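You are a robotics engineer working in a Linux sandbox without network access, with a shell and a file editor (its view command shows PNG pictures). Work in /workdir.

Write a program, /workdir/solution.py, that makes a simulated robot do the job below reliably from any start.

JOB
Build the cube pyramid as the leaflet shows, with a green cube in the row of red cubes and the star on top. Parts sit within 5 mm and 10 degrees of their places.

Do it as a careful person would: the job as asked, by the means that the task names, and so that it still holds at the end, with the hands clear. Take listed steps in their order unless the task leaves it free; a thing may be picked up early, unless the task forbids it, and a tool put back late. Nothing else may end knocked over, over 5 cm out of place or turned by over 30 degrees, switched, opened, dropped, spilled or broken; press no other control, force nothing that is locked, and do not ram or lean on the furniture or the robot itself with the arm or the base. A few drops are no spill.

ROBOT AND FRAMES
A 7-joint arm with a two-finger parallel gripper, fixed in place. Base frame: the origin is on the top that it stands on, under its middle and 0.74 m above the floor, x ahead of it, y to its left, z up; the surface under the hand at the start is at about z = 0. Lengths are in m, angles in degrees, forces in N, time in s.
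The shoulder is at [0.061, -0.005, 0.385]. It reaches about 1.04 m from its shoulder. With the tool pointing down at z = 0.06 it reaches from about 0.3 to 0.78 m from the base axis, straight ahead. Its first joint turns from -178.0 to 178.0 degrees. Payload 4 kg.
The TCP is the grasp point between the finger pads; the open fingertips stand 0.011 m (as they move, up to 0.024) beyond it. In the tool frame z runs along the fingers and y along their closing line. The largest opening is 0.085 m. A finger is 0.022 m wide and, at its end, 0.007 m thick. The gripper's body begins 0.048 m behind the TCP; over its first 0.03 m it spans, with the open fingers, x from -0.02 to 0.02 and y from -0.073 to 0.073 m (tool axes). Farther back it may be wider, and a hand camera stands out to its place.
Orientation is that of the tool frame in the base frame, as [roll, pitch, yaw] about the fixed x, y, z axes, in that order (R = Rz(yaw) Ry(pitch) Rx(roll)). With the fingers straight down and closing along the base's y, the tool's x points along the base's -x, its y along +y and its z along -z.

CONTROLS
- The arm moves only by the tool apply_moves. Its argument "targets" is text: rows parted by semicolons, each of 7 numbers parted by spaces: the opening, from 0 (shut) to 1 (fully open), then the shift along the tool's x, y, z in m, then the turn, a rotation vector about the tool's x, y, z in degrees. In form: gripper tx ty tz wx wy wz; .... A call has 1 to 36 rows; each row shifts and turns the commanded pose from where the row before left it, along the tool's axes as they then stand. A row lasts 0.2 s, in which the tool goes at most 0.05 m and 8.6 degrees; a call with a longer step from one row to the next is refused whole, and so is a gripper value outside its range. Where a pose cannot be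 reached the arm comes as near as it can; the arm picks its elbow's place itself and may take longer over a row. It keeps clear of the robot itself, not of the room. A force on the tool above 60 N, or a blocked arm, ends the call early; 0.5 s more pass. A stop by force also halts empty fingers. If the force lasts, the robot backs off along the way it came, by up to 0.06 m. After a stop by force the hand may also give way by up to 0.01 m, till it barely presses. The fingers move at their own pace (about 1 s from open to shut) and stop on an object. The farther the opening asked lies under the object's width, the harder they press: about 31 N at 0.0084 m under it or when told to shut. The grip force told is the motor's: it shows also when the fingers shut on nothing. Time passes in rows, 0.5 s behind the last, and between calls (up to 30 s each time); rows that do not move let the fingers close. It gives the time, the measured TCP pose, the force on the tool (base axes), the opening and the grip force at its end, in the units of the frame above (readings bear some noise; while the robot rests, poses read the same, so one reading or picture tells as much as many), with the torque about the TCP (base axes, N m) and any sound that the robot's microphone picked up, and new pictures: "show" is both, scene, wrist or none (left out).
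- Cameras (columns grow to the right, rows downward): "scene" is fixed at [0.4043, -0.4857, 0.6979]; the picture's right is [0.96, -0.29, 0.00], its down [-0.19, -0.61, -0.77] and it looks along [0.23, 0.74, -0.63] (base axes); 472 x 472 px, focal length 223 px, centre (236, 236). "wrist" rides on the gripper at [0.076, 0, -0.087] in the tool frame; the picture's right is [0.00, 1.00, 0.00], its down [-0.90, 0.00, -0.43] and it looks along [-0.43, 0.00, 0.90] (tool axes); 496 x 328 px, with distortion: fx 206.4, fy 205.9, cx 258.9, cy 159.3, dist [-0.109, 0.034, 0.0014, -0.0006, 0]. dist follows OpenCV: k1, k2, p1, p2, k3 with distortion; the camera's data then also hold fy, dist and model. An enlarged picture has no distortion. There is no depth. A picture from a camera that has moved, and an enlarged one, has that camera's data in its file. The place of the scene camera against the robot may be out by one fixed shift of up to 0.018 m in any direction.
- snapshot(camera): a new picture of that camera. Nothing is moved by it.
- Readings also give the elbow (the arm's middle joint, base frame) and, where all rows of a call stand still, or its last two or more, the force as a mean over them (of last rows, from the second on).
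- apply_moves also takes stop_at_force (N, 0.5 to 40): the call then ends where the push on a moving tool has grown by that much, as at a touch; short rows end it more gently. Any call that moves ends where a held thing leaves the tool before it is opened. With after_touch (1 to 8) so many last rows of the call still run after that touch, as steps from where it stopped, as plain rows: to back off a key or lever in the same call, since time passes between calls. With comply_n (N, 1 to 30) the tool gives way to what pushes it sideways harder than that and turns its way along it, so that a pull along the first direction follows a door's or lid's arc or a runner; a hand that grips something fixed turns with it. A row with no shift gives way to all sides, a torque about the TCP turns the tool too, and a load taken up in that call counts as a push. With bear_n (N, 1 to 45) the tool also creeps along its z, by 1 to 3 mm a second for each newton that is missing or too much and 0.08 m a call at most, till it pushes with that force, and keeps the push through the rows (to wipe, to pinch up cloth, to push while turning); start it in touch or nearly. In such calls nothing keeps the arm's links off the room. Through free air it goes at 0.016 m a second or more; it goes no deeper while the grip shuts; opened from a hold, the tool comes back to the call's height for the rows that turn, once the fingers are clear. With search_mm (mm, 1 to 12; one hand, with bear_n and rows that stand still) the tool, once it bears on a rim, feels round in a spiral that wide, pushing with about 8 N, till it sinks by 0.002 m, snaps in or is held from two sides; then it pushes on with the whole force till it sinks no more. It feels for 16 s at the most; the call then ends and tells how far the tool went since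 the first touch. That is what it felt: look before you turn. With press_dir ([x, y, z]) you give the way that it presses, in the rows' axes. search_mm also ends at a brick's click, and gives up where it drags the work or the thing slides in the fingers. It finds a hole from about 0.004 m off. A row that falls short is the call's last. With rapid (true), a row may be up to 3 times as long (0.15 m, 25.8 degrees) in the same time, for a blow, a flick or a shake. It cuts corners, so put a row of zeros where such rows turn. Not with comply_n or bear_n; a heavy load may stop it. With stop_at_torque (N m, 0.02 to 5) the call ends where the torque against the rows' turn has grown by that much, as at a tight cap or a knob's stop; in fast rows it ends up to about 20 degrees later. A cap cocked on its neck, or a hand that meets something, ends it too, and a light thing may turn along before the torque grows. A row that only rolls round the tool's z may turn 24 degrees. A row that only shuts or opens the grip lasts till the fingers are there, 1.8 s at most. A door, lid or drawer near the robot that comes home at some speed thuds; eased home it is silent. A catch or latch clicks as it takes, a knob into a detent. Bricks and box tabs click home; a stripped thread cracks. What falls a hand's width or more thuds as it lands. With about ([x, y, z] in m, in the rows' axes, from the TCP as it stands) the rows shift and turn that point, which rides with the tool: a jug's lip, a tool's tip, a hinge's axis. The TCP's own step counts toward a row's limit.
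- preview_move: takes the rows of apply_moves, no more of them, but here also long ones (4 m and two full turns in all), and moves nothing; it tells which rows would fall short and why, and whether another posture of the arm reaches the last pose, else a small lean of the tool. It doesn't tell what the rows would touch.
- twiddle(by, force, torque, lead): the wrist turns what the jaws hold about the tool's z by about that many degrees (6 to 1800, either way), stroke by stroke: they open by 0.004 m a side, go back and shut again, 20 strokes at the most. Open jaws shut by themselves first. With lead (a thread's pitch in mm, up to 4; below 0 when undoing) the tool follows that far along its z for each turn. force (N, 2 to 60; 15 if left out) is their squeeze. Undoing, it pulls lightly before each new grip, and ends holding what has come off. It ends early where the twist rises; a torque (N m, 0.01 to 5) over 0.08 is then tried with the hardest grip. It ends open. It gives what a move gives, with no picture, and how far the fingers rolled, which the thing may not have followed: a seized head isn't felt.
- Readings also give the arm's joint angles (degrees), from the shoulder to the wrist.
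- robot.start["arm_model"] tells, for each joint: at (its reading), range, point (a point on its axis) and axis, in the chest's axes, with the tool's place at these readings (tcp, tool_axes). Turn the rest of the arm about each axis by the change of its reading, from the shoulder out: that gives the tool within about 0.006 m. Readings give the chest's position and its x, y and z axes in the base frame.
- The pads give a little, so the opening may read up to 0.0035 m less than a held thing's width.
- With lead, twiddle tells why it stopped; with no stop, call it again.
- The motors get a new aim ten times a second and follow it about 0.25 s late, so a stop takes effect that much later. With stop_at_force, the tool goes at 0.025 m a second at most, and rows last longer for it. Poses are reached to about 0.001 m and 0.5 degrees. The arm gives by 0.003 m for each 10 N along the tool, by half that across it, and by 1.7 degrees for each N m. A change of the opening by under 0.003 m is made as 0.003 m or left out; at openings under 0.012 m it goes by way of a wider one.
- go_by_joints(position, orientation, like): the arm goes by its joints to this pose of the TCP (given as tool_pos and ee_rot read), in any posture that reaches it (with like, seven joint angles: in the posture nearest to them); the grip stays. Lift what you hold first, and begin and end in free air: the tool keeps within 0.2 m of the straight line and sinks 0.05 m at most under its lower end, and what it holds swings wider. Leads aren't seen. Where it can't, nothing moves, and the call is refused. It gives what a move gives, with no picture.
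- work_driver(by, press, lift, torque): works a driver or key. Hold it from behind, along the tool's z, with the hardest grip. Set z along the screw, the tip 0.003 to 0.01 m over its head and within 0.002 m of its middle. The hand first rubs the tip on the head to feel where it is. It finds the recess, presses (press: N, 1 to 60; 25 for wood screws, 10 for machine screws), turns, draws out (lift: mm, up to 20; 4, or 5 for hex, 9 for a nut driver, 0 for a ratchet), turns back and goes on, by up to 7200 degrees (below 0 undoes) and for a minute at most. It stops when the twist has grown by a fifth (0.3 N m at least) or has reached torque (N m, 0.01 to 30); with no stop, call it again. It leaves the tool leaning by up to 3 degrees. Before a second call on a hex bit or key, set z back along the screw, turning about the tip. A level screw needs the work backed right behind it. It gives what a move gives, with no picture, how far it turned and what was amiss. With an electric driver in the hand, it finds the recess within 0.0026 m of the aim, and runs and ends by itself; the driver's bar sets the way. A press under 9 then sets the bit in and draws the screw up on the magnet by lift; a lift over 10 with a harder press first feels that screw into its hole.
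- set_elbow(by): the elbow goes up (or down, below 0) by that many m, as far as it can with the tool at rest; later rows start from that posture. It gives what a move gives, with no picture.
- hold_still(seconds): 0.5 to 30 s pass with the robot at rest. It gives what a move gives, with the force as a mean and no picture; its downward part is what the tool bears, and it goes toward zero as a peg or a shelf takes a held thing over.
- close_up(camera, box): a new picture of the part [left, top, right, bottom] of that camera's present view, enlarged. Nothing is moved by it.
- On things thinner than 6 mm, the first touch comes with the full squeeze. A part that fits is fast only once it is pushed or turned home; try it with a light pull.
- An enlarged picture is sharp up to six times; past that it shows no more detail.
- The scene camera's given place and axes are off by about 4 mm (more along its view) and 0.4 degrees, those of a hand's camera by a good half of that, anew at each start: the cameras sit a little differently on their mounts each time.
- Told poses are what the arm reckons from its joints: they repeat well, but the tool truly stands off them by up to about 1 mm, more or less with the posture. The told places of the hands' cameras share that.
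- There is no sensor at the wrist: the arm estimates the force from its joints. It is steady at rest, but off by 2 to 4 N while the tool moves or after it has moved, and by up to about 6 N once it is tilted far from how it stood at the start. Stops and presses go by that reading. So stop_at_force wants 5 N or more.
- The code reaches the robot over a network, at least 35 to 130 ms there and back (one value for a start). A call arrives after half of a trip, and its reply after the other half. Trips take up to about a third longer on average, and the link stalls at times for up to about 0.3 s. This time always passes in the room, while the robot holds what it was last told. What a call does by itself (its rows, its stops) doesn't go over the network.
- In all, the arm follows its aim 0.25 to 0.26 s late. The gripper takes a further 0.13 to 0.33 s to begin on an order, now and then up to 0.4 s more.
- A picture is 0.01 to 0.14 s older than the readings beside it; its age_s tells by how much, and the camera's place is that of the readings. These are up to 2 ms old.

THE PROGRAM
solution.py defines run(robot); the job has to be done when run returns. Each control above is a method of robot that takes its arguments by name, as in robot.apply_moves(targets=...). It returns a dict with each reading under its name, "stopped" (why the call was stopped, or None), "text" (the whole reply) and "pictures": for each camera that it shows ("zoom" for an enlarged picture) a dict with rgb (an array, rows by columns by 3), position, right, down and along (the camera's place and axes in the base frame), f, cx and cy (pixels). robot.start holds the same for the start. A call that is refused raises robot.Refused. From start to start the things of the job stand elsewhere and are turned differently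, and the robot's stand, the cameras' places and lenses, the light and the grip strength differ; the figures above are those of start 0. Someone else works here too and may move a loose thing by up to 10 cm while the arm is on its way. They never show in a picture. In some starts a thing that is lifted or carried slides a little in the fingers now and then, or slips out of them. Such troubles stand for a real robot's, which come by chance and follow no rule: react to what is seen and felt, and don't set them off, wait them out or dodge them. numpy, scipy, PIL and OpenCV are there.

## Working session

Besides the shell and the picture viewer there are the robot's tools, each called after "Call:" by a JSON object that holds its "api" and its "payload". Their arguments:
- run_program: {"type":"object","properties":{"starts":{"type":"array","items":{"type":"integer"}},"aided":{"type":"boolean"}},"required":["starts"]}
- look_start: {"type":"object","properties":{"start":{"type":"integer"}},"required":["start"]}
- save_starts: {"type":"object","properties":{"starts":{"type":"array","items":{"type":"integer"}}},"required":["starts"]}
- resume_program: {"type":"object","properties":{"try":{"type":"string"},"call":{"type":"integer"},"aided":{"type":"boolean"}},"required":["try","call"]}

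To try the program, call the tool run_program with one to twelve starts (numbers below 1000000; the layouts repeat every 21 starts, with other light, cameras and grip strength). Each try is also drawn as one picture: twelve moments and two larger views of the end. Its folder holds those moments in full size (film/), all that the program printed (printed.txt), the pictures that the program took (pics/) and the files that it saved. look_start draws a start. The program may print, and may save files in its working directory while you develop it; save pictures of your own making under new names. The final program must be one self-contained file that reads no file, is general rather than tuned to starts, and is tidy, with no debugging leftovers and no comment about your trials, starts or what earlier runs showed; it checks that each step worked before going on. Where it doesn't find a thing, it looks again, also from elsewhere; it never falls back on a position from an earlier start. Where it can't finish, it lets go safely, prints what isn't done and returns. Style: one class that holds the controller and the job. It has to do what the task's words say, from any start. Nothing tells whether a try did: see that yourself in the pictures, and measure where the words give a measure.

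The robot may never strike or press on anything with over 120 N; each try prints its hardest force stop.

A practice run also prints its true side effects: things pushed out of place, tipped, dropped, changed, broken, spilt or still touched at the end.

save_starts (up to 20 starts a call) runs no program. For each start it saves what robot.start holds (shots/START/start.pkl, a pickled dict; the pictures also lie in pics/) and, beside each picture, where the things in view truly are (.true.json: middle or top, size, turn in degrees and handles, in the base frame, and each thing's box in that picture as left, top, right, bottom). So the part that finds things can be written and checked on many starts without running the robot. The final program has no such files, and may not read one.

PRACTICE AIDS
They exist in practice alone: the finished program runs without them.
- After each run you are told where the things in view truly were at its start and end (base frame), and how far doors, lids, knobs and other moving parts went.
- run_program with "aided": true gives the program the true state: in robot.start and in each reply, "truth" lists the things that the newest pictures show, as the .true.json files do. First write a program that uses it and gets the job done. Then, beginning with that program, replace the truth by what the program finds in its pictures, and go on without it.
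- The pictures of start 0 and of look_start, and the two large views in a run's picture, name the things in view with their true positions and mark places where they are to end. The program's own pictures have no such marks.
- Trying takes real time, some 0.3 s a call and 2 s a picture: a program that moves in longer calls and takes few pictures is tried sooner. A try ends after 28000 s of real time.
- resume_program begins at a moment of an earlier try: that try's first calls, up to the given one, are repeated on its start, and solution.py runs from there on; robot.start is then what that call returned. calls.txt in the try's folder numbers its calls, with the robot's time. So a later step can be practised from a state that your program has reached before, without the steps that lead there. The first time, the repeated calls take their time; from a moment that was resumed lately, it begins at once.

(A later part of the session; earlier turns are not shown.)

Call:
{"api": "run_program", "payload": {"starts": [117,118,119,120,121,122,123,124,125,139,146,154]}}

```text
start 117: the program ran to its end; ended at 527 s after 371 calls; force stops 0; side effects: none; picture: runs/032_start117/film.png
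truly, at the start (base frame, m): cube middle [0.146, 0.284, 0.018], turned 106.0 degrees; cube middle [0.228, 0.31, 0.018], turned 2.0 degrees; cube middle [0.829, 0.347, 0.018], turned 168.0 degrees; cube middle [0.362, 0.091, 0.018], turned -7.0 degrees; cube middle [0.845, 0.272, 0.018], turned -122.0 degrees; cube middle [0.384, 0.154, 0.018], turned -140.0 degrees; cube middle [0.572, 0.387, 0.018], turned 40.0 degrees; cube middle [0.186, 0.215, 0.018], turned -168.0 degrees; cube middle [0.759, 0.269, 0.018], turned 10.0 degrees; cube middle [0.685, 0.102, 0.018], turned 70.0 degrees; cube middle [0.067, 0.371, 0.018], turned -18.0 degrees; cube middle [0.402, 0.384, 0.018], turned 114.0 degrees; cube middle [0.594, 0.139, 0.018], turned 0.0 degrees; cube middle [0.468, 0.353, 0.018], turned -139.0 degrees; cube middle [0.514, 0.083, 0.018], turned -80.0 degrees; star topper middle [0.647, 0.271, 0.032], turned -55.0 degrees
truly, at the end (base frame, m): cube middle [0.441, 0.25, 0.162], turned 0.0 degrees; cube middle [0.498, 0.25, 0.054], turned -90.0 degrees; cube middle [0.516, 0.25, 0.09], turned 180.0 degrees; cube middle [0.422, 0.25, 0.054], turned -90.0 degrees; cube middle [0.534, 0.25, 0.054], turned 180.0 degrees; cube middle [0.404, 0.25, 0.09], turned -180.0 degrees; cube middle [0.441, 0.25, 0.09], turned 0.0 degrees; cube middle [0.461, 0.25, 0.126], turned -180.0 degrees; cube middle [0.478, 0.25, 0.162], turned 0.0 degrees; cube middle [0.422, 0.25, 0.126], turned 90.0 degrees; cube middle [0.46, 0.25, 0.198], turned -90.0 degrees; cube middle [0.498, 0.25, 0.126], turned 90.0 degrees; cube middle [0.385, 0.249, 0.054], turned -90.0 degrees; cube middle [0.46, 0.25, 0.054], turned 180.0 degrees; cube middle [0.479, 0.25, 0.09], turned -90.0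 degrees; star topper middle [0.459, 0.25, 0.239], turned 1.0 degrees
The pyramid stands, with the star on top.

start 118: the program ran to its end; ended at 187 s after 154 calls; force stops 17, the hardest at 80 N; side effects: none; picture: runs/032_start118/film.png
truly, at the start (base frame, m): cube middle [0.656, 0.571, 0.018], turned 28.0 degrees; cube middle [0.701, 0.346, 0.018], turned -41.0 degrees; cube middle [0.212, 0.03, 0.018], turned -174.0 degrees; cube middle [0.544, 0.197, 0.018], turned 77.0 degrees; cube middle [0.32, 0.44, 0.018], turned -31.0 degrees; cube middle [0.374, 0.512, 0.018], turned 123.0 degrees; cube middle [0.131, 0.28, 0.018], turned -80.0 degrees; cube middle [0.614, 0.326, 0.018], turned -51.0 degrees; cube middle [0.341, 0.166, 0.018], turned -14.0 degrees; cube middle [0.379, -0.099, 0.018], turned 15.0 degrees; cube middle [0.518, 0.294, 0.018], turned -127.0 degrees; cube middle [0.505, 0.505, 0.018], turned 175.0 degrees; cube middle [0.313, 0.238, 0.018], turned -166.0 degrees; cube middle [0.833, 0.589, 0.018], turned -26.0 degrees; cube middle [0.633, 0.413, 0.018], turned 72.0 degrees; star topper middle [0.374, 0.36, 0.032], turned 168.0 degrees
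truly, at the end (base frame, m): cube middle [0.656, 0.571, 0.018], turned 28.0 degrees; cube middle [0.701, 0.346, 0.018], turned -41.0 degrees; cube middle [0.212, 0.03, 0.018], turned -174.0 degrees; cube middle [0.38, 0.423, 0.018], turned 40.0 degrees; cube middle [0.317, 0.441, 0.018], turned -30.0 degrees; cube middle [0.356, 0.545, 0.018], turned 85.0 degrees; cube middle [0.131, 0.28, 0.018], turned -80.0 degrees; cube middle [0.614, 0.326, 0.018], turned -51.0 degrees; cube middle [0.341, 0.166, 0.018], turned -14.0 degrees; cube middle [0.379, -0.099, 0.018], turned 15.0 degrees; cube middle [0.518, 0.294, 0.018], turned -127.0 degrees; cube middle [0.505, 0.505, 0.018], turned 175.0 degrees; cube middle [0.313, 0.238, 0.018], turned -166.0 degrees; cube middle [0.384, 0.482, 0.018], turned -31.0 degrees; cube middle [0.633, 0.413, 0.018], turned 72.0 degrees; star topper middle [0.375, 0.354, 0.032], turned 172.0 degrees
Setback: there is no clear route.
Setback: the arm was stopped on its way.
Setback: the arm was stopped on its way.
Setback: there is no clear route.
Setback: the arm was stopped on its way.
Setback: the arm was stopped on its way.
Setback: there is no clear route.
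Setback: the arm was stopped on its way.
Setback: there is no clear route.
Setback: the arm was stopped on its way.
Setback: the arm was stopped on its way.
Setback: the arm was stopped on its way.
Setback: the arm was stopped on its way.
Setback: the arm was stopped on its way.
Setback: the arm was stopped on its way.
Setback: the arm was stopped on its way.
Setback: there is no clear route.
Setback: there is no clear route.
Setback: the arm was stopped on its way.
Setback: the arm was stopped on its way.
Setback: the arm was stopped on its way.
Not done: red cube 1 of row 1, red cube 2 of row 1, red cube 5 of row 1, red cube 4 of row 1, green cube 3 of row 1, green cube 1 of row 2, yellow cube 2 of row 2, green cube 3 of row 2, green cube 4 of row 2, green cube 1 of row 3, green cube 2 of row 3, blue cube 3 of row 3, red cube 1 of row 4, green cube 2 of row 4, green cube 1 of row 5, star

start 119: the program ran to its end; ended at 481 s after 353 calls; force stops 0; side effects: none; picture: runs/032_start119/film.png
truly, at the start (base frame, m): cube middle [0.332, 0.091, 0.018], turned 16.0 degrees; cube middle [0.185, -0.034, 0.018], turned -96.0 degrees; cube middle [0.822, 0.053, 0.018], turned -153.0 degrees; cube middle [0.397, 0.117, 0.018], turned 160.0 degrees; cube middle [0.394, 0.007, 0.018], turned -141.0 degrees; cube middle [0.486, 0.155, 0.018], turned -84.0 degrees; cube middle [0.639, 0.102, 0.018], turned -88.0 degrees; cube middle [0.263, 0.191, 0.018], turned 65.0 degrees; cube middle [0.566, 0.136, 0.018], turned -137.0 degrees; cube middle [0.713, -0.049, 0.018], turned -113.0 degrees; cube middle [0.486, -0.056, 0.018], turned 4.0 degrees; cube middle [0.47, -0.123, 0.018], turned 76.0 degrees; cube middle [0.567, -0.104, 0.018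], turned 179.0 degrees; cube middle [0.602, 0.002, 0.018], turned -151.0 degrees; cube middle [0.334, -0.111, 0.018], turned 163.0 degrees; star topper middle [0.884, -0.04, 0.032], turned -116.0 degrees
truly, at the end (base frame, m): cube middle [0.491, 0.05, 0.162], turned 0.0 degrees; cube middle [0.436, 0.05, 0.054], turned -90.0 degrees; cube middle [0.51, 0.049, 0.198], turned -180.0 degrees; cube middle [0.584, 0.05, 0.054], turned 180.0 degrees; cube middle [0.473, 0.05, 0.054], turned -180.0 degrees; cube middle [0.529, 0.05, 0.09], turned -90.0 degrees; cube middle [0.492, 0.05, 0.09], turned -90.0 degrees; cube middle [0.529, 0.049, 0.162], turned 0.0 degrees; cube middle [0.511, 0.049, 0.054], turned -179.0 degrees; cube middle [0.473, 0.05, 0.126], turned -90.0 degrees; cube middle [0.566, 0.049, 0.09], turned 0.0 degrees; cube middle [0.547, 0.049, 0.126], turned 90.0 degrees; cube middle [0.548, 0.05, 0.054], turned 180.0 degrees; cube middle [0.453, 0.05, 0.09], turned -90.0 degrees; cube middle [0.51, 0.05, 0.126], turned -179.0 degrees; star topper middle [0.51, 0.049, 0.239], turned -179.0 degrees
The pyramid stands, with the star on top.

start 120: the program ran to its end; ended at 516 s after 366 calls; force stops 0; side effects: none; picture: runs/032_start120/film.png
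truly, at the start (base frame, m): cube middle [0.352, 0.018, 0.018], turned 2.0 degrees; cube middle [0.332, 0.305, 0.018], turned -91.0 degrees; cube middle [0.686, 0.344, 0.018], turned -118.0 degrees; cube middle [0.408, 0.211, 0.018], turned -78.0 degrees; cube middle [0.381, 0.081, 0.018], turned 117.0 degrees; cube middle [0.487, 0.224, 0.018], turned -14.0 degrees; cube middle [0.233, 0.228, 0.018], turned -44.0 degrees; cube middle [0.598, 0.179, 0.018], turned -114.0 degrees; cube middle [0.799, 0.234, 0.018], turned -145.0 degrees; cube middle [0.277, 0.161, 0.018], turned 136.0 degrees; cube middle [0.277, 0.045, 0.018], turned -39.0 degrees; cube middle [0.552, -0.048, 0.018], turned 33.0 degrees; cube middle [0.314, 0.239, 0.018], turned 175.0 degrees; cube middle [0.151, 0.21, 0.018], turned 137.0 degrees; star topper middle [0.578, 0.07, 0.032], turned -144.0 degrees; leaflet middle [0.378, 0.462, 0.133], turned 2.0 degrees
truly, at the end (base frame, m): cube middle [0.372, 0.15, 0.054], turned 0.0 degrees; cube middle [0.391, 0.15, 0.162], turned -90.0 degrees; cube middle [0.373, 0.149, 0.126], turned -180.0 degrees; cube middle [0.448, 0.15, 0.054], turned 180.0 degrees; cube middle [0.335, 0.15, 0.054], turned 180.0 degrees; cube middle [0.41, 0.15, 0.054], turned -180.0 degrees; cube middle [0.392, 0.15, 0.09], turned -90.0 degrees; cube middle [0.429, 0.15, 0.162], turned -90.0 degrees; cube middle [0.411, 0.15, 0.126], turned -90.0 degrees; cube middle [0.41, 0.15, 0.198], turned -180.0 degrees; cube middle [0.428, 0.15, 0.09], turned -180.0 degrees; cube middle [0.447, 0.15, 0.126], turned 0.0 degrees; cube middle [0.484, 0.15, 0.054], turned 0.0 degrees; cube middle [0.353, 0.15, 0.09], turned 90.0 degrees; cube middle [0.467, 0.15, 0.09],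 turned 90.0 degrees; star topper middle [0.41, 0.15, 0.239], turned -180.0 degrees
The pyramid stands, with the star on top.

start 121: the program ran to its end; ended at 455 s after 332 calls; force stops 0; side effects: none; picture: runs/032_start121/film.png
truly, at the start (base frame, m): cube middle [0.191, 0.207, 0.018], turned 157.0 degrees; cube middle [0.264, -0.13, 0.018], turned 125.0 degrees; cube middle [0.478, -0.067, 0.018], turned 158.0 degrees; cube middle [0.28, -0.407, 0.018], turned 179.0 degrees; cube middle [0.51, -0.436, 0.018], turned -117.0 degrees; cube middle [0.271, 0.125, 0.018], turned -84.0 degrees; cube middle [0.44, -0.121, 0.018], turned 156.0 degrees; cube middle [0.535, -0.196, 0.018], turned -11.0 degrees; cube middle [0.358, -0.307, 0.018], turned -41.0 degrees; cube middle [0.588, -0.356, 0.018], turned 125.0 degrees; cube middle [0.34, 0.007, 0.018], turned 72.0 degrees; cube middle [0.342, -0.224, 0.018], turned 110.0 degrees; cube middle [0.603, -0.259, 0.018], turned 85.0 degrees; cube middle [0.409, -0.379, 0.018], turned 60.0 degrees; cube middle [0.245, -0.049, 0.018], turned 7.0 degrees; star topper middle [0.692, -0.276, 0.032], turned -133.0 degrees
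truly, at the end (base frame, m): cube middle [0.383, -0.171, 0.162], turned 46.0 degrees; cube middle [0.343, -0.131, 0.054], turned 135.0 degrees; cube middle [0.409, -0.197, 0.09], turned 135.0 degrees; cube middle [0.448, -0.237, 0.054], turned -135.0 degrees; cube middle [0.423, -0.211, 0.054], turned -135.0 degrees; cube middle [0.396, -0.183, 0.198], turned -135.0 degrees; cube middle [0.383, -0.171, 0.09], turned 45.0 degrees; cube middle [0.356, -0.144, 0.09], turned -45.0 degrees; cube middle [0.395, -0.183, 0.054], turned -45.0 degrees; cube middle [0.41, -0.198, 0.162], turned 135.0 degrees; cube middle [0.37, -0.157, 0.126], turned 45.0 degrees; cube middle [0.422, -0.21, 0.126], turned -135.0 degrees; cube middle [0.369, -0.157, 0.054], turned 45.0 degrees; cube middle [0.437, -0.224, 0.09], turned 45.0 degrees; cube middle [0.396, -0.184, 0.126], turned -45.0 degrees; star topper middle [0.396, -0.183, 0.239], turned 135.0 degrees
The pyramid stands, with the star on top.

start 122: the program ran to its end; ended at 496 s after 348 calls; force stops 0; side effects: none; picture: runs/032_start122/film.png
truly, at the start (base frame, m): cube middle [0.54, 0.058, 0.018], turned -148.0 degrees; cube middle [0.258, -0.08, 0.018], turned -84.0 degrees; cube middle [0.492, 0.352, 0.018], turned -38.0 degrees; cube middle [0.472, 0.478, 0.018], turned 62.0 degrees; cube middle [0.567, 0.364, 0.018], turned -29.0 degrees; cube middle [0.184, 0.141, 0.018], turned 84.0 degrees; cube middle [0.42, 0.394, 0.018], turned 81.0 degrees; cube middle [0.563, 0.233, 0.018], turned 64.0 degrees; cube middle [0.762, 0.303, 0.018], turned -102.0 degrees; cube middle [0.665, 0.358, 0.018], turned -88.0 degrees; cube middle [0.146, 0.238, 0.018], turned -85.0 degrees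; cube middle [0.431, 0.089, 0.018], turned -83.0 degrees; cube middle [0.554, 0.517, 0.018], turned 73.0 degrees; cube middle [0.361, 0.299, 0.018], turned -84.0 degrees; cube middle [0.303, 0.227, 0.018], turned 83.0 degrees; star topper middle [0.666, 0.257, 0.032], turned 133.0 degrees
truly, at the end (base frame, m): cube middle [0.44, 0.227, 0.054], turned -135.0 degrees; cube middle [0.453, 0.241, 0.162], turned -45.0 degrees; cube middle [0.427, 0.215, 0.09], turned 45.0 degrees; cube middle [0.52, 0.307, 0.054], turned 45.0 degrees; cube middle [0.414, 0.202, 0.054], turned -45.0 degrees; cube middle [0.466, 0.255, 0.198], turned 135.0 degrees; cube middle [0.454, 0.242, 0.09], turned 45.0 degrees; cube middle [0.467, 0.255, 0.054], turned 135.0 degrees; cube middle [0.481, 0.268, 0.162], turned -45.0 degrees; cube middle [0.467, 0.255, 0.126], turned -45.0 degrees; cube middle [0.44, 0.228, 0.126], turned -45.0 degrees; cube middle [0.493, 0.282, 0.126], turned -45.0 degrees; cube middle [0.494, 0.282, 0.054], turned 45.0 degrees; cube middle [0.48, 0.269, 0.09], turned -45.0 degrees; cube middle [0.506, 0.295, 0.09], turned 45.0 degrees; star topper middle [0.466, 0.255, 0.239], turned -134.0 degrees
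The pyramid stands, with the star on top.

start 123: the program ran to its end; ended at 507 s after 373 calls; force stops 0; side effects: none; picture: runs/032_start123/film.png
truly, at the start (base frame, m): cube middle [0.405, 0.315, 0.018], turned 50.0 degrees; cube middle [0.315, 0.13, 0.018], turned -123.0 degrees; cube middle [0.774, 0.342, 0.018], turned -112.0 degrees; cube middle [0.492, 0.335, 0.018], turned 164.0 degrees; cube middle [0.717, 0.151, 0.018], turned -115.0 degrees; cube middle [0.554, 0.403, 0.018], turned 79.0 degrees; cube middle [0.769, 0.264, 0.018], turned 175.0 degrees; cube middle [0.249, 0.253, 0.018], turned -167.0 degrees; cube middle [0.864, 0.168, 0.018], turned -121.0 degrees; cube middle [0.638, 0.199, 0.018], turned 177.0 degrees; cube middle [0.155, 0.32, 0.018], turned -49.0 degrees; cube middle [0.389, 0.241, 0.018], turned -96.0 degrees; cube middle [0.679, 0.324, 0.018], turned -90.0 degrees; cube middle [0.299, 0.398, 0.018], turned 139.0 degrees; cube middle [0.511, 0.131, 0.018], turned 157.0 degrees; star topper middle [0.579, 0.325, 0.032], turned 22.0 degrees
truly, at the end (base frame, m): cube middle [0.472, 0.25, 0.054], turned 90.0 degrees; cube middle [0.548, 0.25, 0.054], turned -180.0 degrees; cube middle [0.529, 0.25, 0.162], turned -180.0 degrees; cube middle [0.436, 0.25, 0.054], turned 90.0 degrees; cube middle [0.491, 0.25, 0.162], turned -90.0 degrees; cube middle [0.566, 0.25, 0.09], turned 0.0 degrees; cube middle [0.491, 0.25, 0.09], turned 180.0 degrees; cube middle [0.511, 0.25, 0.126], turned -180.0 degrees; cube middle [0.529, 0.251, 0.09], turned -90.0 degrees; cube middle [0.454, 0.25, 0.09], turned -179.0 degrees; cube middle [0.51, 0.251, 0.198], turned -90.0 degrees; cube middle [0.547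, 0.25, 0.126], turned 90.0 degrees; cube middle [0.584, 0.25, 0.054], turned -90.0 degrees; cube middle [0.473, 0.25, 0.126], turned 91.0 degrees; cube middle [0.511, 0.25, 0.054], turned 180.0 degrees; star topper middle [0.511, 0.251, 0.239], turned 0.0 degrees
The pyramid stands, with the star on top.

start 124: the program ran to its end; ended at 478 s after 339 calls; force stops 0; side effects: none; picture: runs/032_start124/film.png
truly, at the start (base frame, m): cube middle [0.236, -0.282, 0.018], turned -173.0 degrees; cube middle [0.139, -0.339, 0.018], turned -73.0 degrees; cube middle [0.256, -0.619, 0.018], turned 77.0 degrees; cube middle [0.22, -0.211, 0.018], turned -10.0 degrees; cube middle [0.275, -0.438, 0.018], turned 47.0 degrees; cube middle [0.353, -0.21, 0.018], turned 87.0 degrees; cube middle [0.14, -0.555, 0.018], turned -4.0 degrees; cube middle [0.353, -0.469, 0.018], turned 42.0 degrees; cube middle [0.222, -0.738, 0.018], turned -161.0 degrees; cube middle [0.309, -0.719, 0.018], turned 162.0 degrees; cube middle [0.266, -0.058, 0.018], turned 82.0 degrees; cube middle [0.28, -0.126, 0.018], turned 165.0 degrees; cube middle [0.307, -0.545, 0.018], turned -76.0 degrees; cube middle [0.093, -0.198, 0.018], turned -35.0 degrees; cube middle [0.109, -0.49, 0.018], turned 7.0 degrees; star topper middle [0.316, -0.368, 0.032], turned -180.0 degrees
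truly, at the end (base frame, m): cube middle [0.199, -0.484, 0.054], turned 180.0 degrees; cube middle [0.199, -0.372, 0.054], turned 0.0 degrees; cube middle [0.2, -0.429, 0.09], turned 90.0 degrees; cube middle [0.2, -0.391, 0.162], turned -90.0 degrees; cube middle [0.2, -0.336, 0.054], turned 0.0 degrees; cube middle [0.2, -0.373, 0.126], turned 0.0 degrees; cube middle [0.2, -0.392, 0.09], turned 0.0 degrees; cube middle [0.201, -0.354, 0.09], turned 0.0 degrees; cube middle [0.2, -0.428, 0.162], turned -180.0 degrees; cube middle [0.2, -0.41, 0.126], turned -180.0 degrees; cube middle [0.2, -0.409, 0.198], turned 0.0 degrees; cube middle [0.2, -0.448, 0.126], turned 90.0 degrees; cube middle [0.2, -0.448, 0.054], turned -90.0 degrees; cube middle [0.201, -0.467, 0.09], turned 0.0 degrees; cube middle [0.2, -0.411, 0.054], turned 0.0 degrees; star topper middle [0.2, -0.41, 0.239], turned 90.0 degrees
The pyramid stands, with the star on top.

start 125: the program ran to its end; ended at 553 s after 383 calls; force stops 0; side effects: none; picture: runs/032_start125/film.png
truly, at the start (base frame, m): cube middle [0.757, 0.324, 0.018], turned -48.0 degrees; cube middle [0.663, 0.294, 0.018], turned 105.0 degrees; cube middle [0.417, 0.15, 0.018], turned -167.0 degrees; cube middle [0.444, 0.272, 0.018], turned -113.0 degrees; cube middle [0.676, 0.123, 0.018], turned -113.0 degrees; cube middle [0.873, 0.216, 0.018], turned -38.0 degrees; cube middle [0.444, 0.069, 0.018], turned 149.0 degrees; cube middle [0.677, 0.213, 0.018], turned -52.0 degrees; cube middle [0.212, -0.053, 0.018], turned 92.0 degrees; cube middle [0.492, 0.012, 0.018], turned 84.0 degrees; cube middle [0.795, 0.394, 0.018], turned 85.0 degrees; cube middle [0.604, 0.261, 0.018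], turned 70.0 degrees; cube middle [0.375, -0.16, 0.018], turned 60.0 degrees; cube middle [0.574, 0.066, 0.018], turned -59.0 degrees; cube middle [0.565, 0.329, 0.018], turned 28.0 degrees; star topper middle [0.428, -0.116, 0.032], turned 56.0 degrees
truly, at the end (base frame, m): cube middle [0.537, 0.183, 0.162], turned -45.0 degrees; cube middle [0.496, 0.143, 0.054], turned 135.0 degrees; cube middle [0.523, 0.17, 0.054], turned 135.0 degrees; cube middle [0.55, 0.197, 0.054], turned -135.0 degrees; cube middle [0.47, 0.117, 0.054], turned -45.0 degrees; cube middle [0.51, 0.157, 0.162], turned 45.0 degrees; cube middle [0.536, 0.184, 0.09], turned 135.0 degrees; cube middle [0.483, 0.13, 0.09], turned -45.0 degrees; cube middle [0.523, 0.17, 0.198], turned 135.0 degrees; cube middle [0.55, 0.197, 0.126], turned 135.0 degrees; cube middle [0.511, 0.157, 0.09], turned 135.0 degrees; cube middle [0.497, 0.143, 0.126], turned 46.0 degrees; cube middle [0.576, 0.222, 0.054], turned 135.0 degrees; cube middle [0.563, 0.21, 0.09], turned -45.0 degrees; cube middle [0.524, 0.17, 0.126], turned 45.0 degrees; star topper middle [0.524, 0.17, 0.239], turned 45.0 degrees
The pyramid stands, with the star on top.

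start 139: the program ran to its end; ended at 504 s after 359 calls; force stops 0; side effects: none; picture: runs/032_start139/film.png
truly, at the start (base frame, m): cube middle [0.656, 0.571, 0.018], turned 28.0 degrees; cube middle [0.701, 0.346, 0.018], turned -41.0 degrees; cube middle [0.212, 0.03, 0.018], turned -174.0 degrees; cube middle [0.544, 0.197, 0.018], turned 77.0 degrees; cube middle [0.32, 0.439, 0.018], turned -31.0 degrees; cube middle [0.374, 0.512, 0.018], turned 123.0 degrees; cube middle [0.131, 0.28, 0.018], turned -80.0 degrees; cube middle [0.614, 0.326, 0.018], turned -51.0 degrees; cube middle [0.341, 0.166, 0.018], turned -14.0 degrees; cube middle [0.379, -0.099, 0.018], turned 15.0 degrees; cube middle [0.518, 0.294, 0.018], turned -127.0 degrees; cube middle [0.505, 0.504, 0.018], turned 175.0 degrees; cube middle [0.314, 0.238, 0.018], turned -166.0 degrees; cube middle [0.833, 0.589, 0.018], turned -26.0 degrees; cube middle [0.633, 0.413, 0.018], turned 72.0 degrees; star topper middle [0.374, 0.36, 0.032], turned 168.0 degrees
truly, at the end (base frame, m): cube middle [0.466, 0.325, 0.162], turned 45.0 degrees; cube middle [0.426, 0.285, 0.054], turned 45.0 degrees; cube middle [0.439, 0.298, 0.162], turned -135.0 degrees; cube middle [0.505, 0.364, 0.054], turned 135.0 degrees; cube middle [0.4, 0.259, 0.054], turned -45.0 degrees; cube middle [0.453, 0.312, 0.126], turned 135.0 degrees; cube middle [0.466, 0.325, 0.09], turned -135.0 degrees; cube middle [0.439, 0.298, 0.09], turned -45.0 degrees; cube middle [0.413, 0.272, 0.09], turned -45.0 degrees; cube middle [0.452, 0.312, 0.198], turned 45.0 degrees; cube middle [0.453, 0.312, 0.054], turned -45.0 degrees; cube middle [0.426, 0.285, 0.126], turned 135.0 degrees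; cube middle [0.479, 0.338, 0.054], turned -135.0 degrees; cube middle [0.492, 0.352, 0.09], turned -45.0 degrees; cube middle [0.479, 0.338, 0.126], turned 45.0 degrees; star topper middle [0.453, 0.312, 0.239], turned 45.0 degrees
The pyramid stands, with the star on top.

start 146: the program ran to its end; ended at 544 s after 396 calls; force stops 0; side effects: none; picture: runs/032_start146/film.png
truly, at the start (base frame, m): cube middle [0.757, 0.324, 0.018], turned -48.0 degrees; cube middle [0.663, 0.294, 0.018], turned 105.0 degrees; cube middle [0.417, 0.15, 0.018], turned -167.0 degrees; cube middle [0.444, 0.272, 0.018], turned -113.0 degrees; cube middle [0.676, 0.123, 0.018], turned -113.0 degrees; cube middle [0.873, 0.216, 0.018], turned -38.0 degrees; cube middle [0.444, 0.069, 0.018], turned 149.0 degrees; cube middle [0.677, 0.213, 0.018], turned -52.0 degrees; cube middle [0.212, -0.053, 0.018], turned 92.0 degrees; cube middle [0.492, 0.012, 0.018], turned 84.0 degrees; cube middle [0.795, 0.394, 0.018], turned 85.0 degrees; cube middle [0.604, 0.261, 0.018], turned 70.0 degrees; cube middle [0.375, -0.16, 0.018], turned 60.0 degrees; cube middle [0.574, 0.066, 0.018], turned -59.0 degrees; cube middle [0.565, 0.329, 0.018], turned 28.0 degrees; star topper middle [0.428, -0.116, 0.032], turned 56.0 degrees
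truly, at the end (base frame, m): cube middle [0.497, 0.144, 0.054], turned -45.0 degrees; cube middle [0.47, 0.118, 0.054], turned 135.0 degrees; cube middle [0.524, 0.17, 0.054], turned 135.0 degrees; cube middle [0.575, 0.222, 0.054], turned -135.0 degrees; cube middle [0.549, 0.197, 0.054], turned -45.0 degrees; cube middle [0.51, 0.157, 0.09], turned -45.0 degrees; cube middle [0.537, 0.184, 0.09], turned 135.0 degrees; cube middle [0.483, 0.131, 0.09], turned -45.0 degrees; cube middle [0.523, 0.169, 0.198], turned 135.0 degrees; cube middle [0.549, 0.196, 0.126], turned 135.0 degrees; cube middle [0.51, 0.156, 0.162], turned 135.0 degrees; cube middle [0.497, 0.143, 0.126], turned 45.0 degrees; cube middle [0.537, 0.184, 0.162], turned 135.0 degrees; cube middle [0.563, 0.21, 0.09], turned -45.0 degrees; cube middle [0.524, 0.17, 0.126], turned 45.0 degrees; star topper middle [0.524, 0.169, 0.239], turned 45.0 degrees
The pyramid stands, with the star on top.

start 154: the program ran to its end; ended at 479 s after 345 calls; force stops 0; side effects: none; picture: runs/032_start154/film.png
truly, at the start (base frame, m): cube middle [0.266, 0.386, 0.018], turned -37.0 degrees; cube middle [0.439, 0.176, 0.018], turned 105.0 degrees; cube middle [0.792, 0.306, 0.018], turned 121.0 degrees; cube middle [0.674, 0.334, 0.018], turned -63.0 degrees; cube middle [0.564, 0.324, 0.018], turned -6.0 degrees; cube middle [0.076, 0.397, 0.018], turned 89.0 degrees; cube middle [0.721, 0.119, 0.018], turned 75.0 degrees; cube middle [0.065, 0.315, 0.018], turned -99.0 degrees; cube middle [0.335, 0.331, 0.018], turned -79.0 degrees; cube middle [0.702, 0.256, 0.018], turned -82.0 degrees; cube middle [0.188, 0.412, 0.018], turned 116.0 degrees; cube middle [0.416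, 0.348, 0.018], turned -16.0 degrees; cube middle [0.766, 0.224, 0.018], turned 145.0 degrees; cube middle [0.436, 0.063, 0.018], turned 7.0 degrees; cube middle [0.264, 0.155, 0.018], turned -119.0 degrees; star topper middle [0.501, 0.316, 0.032], turned -101.0 degrees
truly, at the end (base frame, m): cube middle [0.492, 0.25, 0.162], turned -90.0 degrees; cube middle [0.472, 0.25, 0.054], turned 0.0 degrees; cube middle [0.474, 0.25, 0.126], turned 90.0 degrees; cube middle [0.584, 0.25, 0.054], turned -90.0 degrees; cube middle [0.436, 0.249, 0.054], turned 0.0 degrees; cube middle [0.51, 0.25, 0.198], turned 0.0 degrees; cube middle [0.492, 0.25, 0.09], turned 90.0 degrees; cube middle [0.529, 0.25, 0.162], turned 180.0 degrees; cube middle [0.454, 0.25, 0.09], turned -90.0 degrees; cube middle [0.511, 0.25, 0.054], turned -90.0 degrees; cube middle [0.511, 0.25, 0.126], turned 0.0 degrees; cube middle [0.548, 0.249, 0.126], turned -90.0 degrees; cube middle [0.548, 0.25, 0.054], turned 89.0 degrees; cube middle [0.53, 0.25, 0.09], turned 0.0 degrees; cube middle [0.568, 0.25, 0.09], turned -180.0 degrees; star topper middle [0.51, 0.25, 0.239], turned 180.0 degrees
The pyramid stands, with the star on top.
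```

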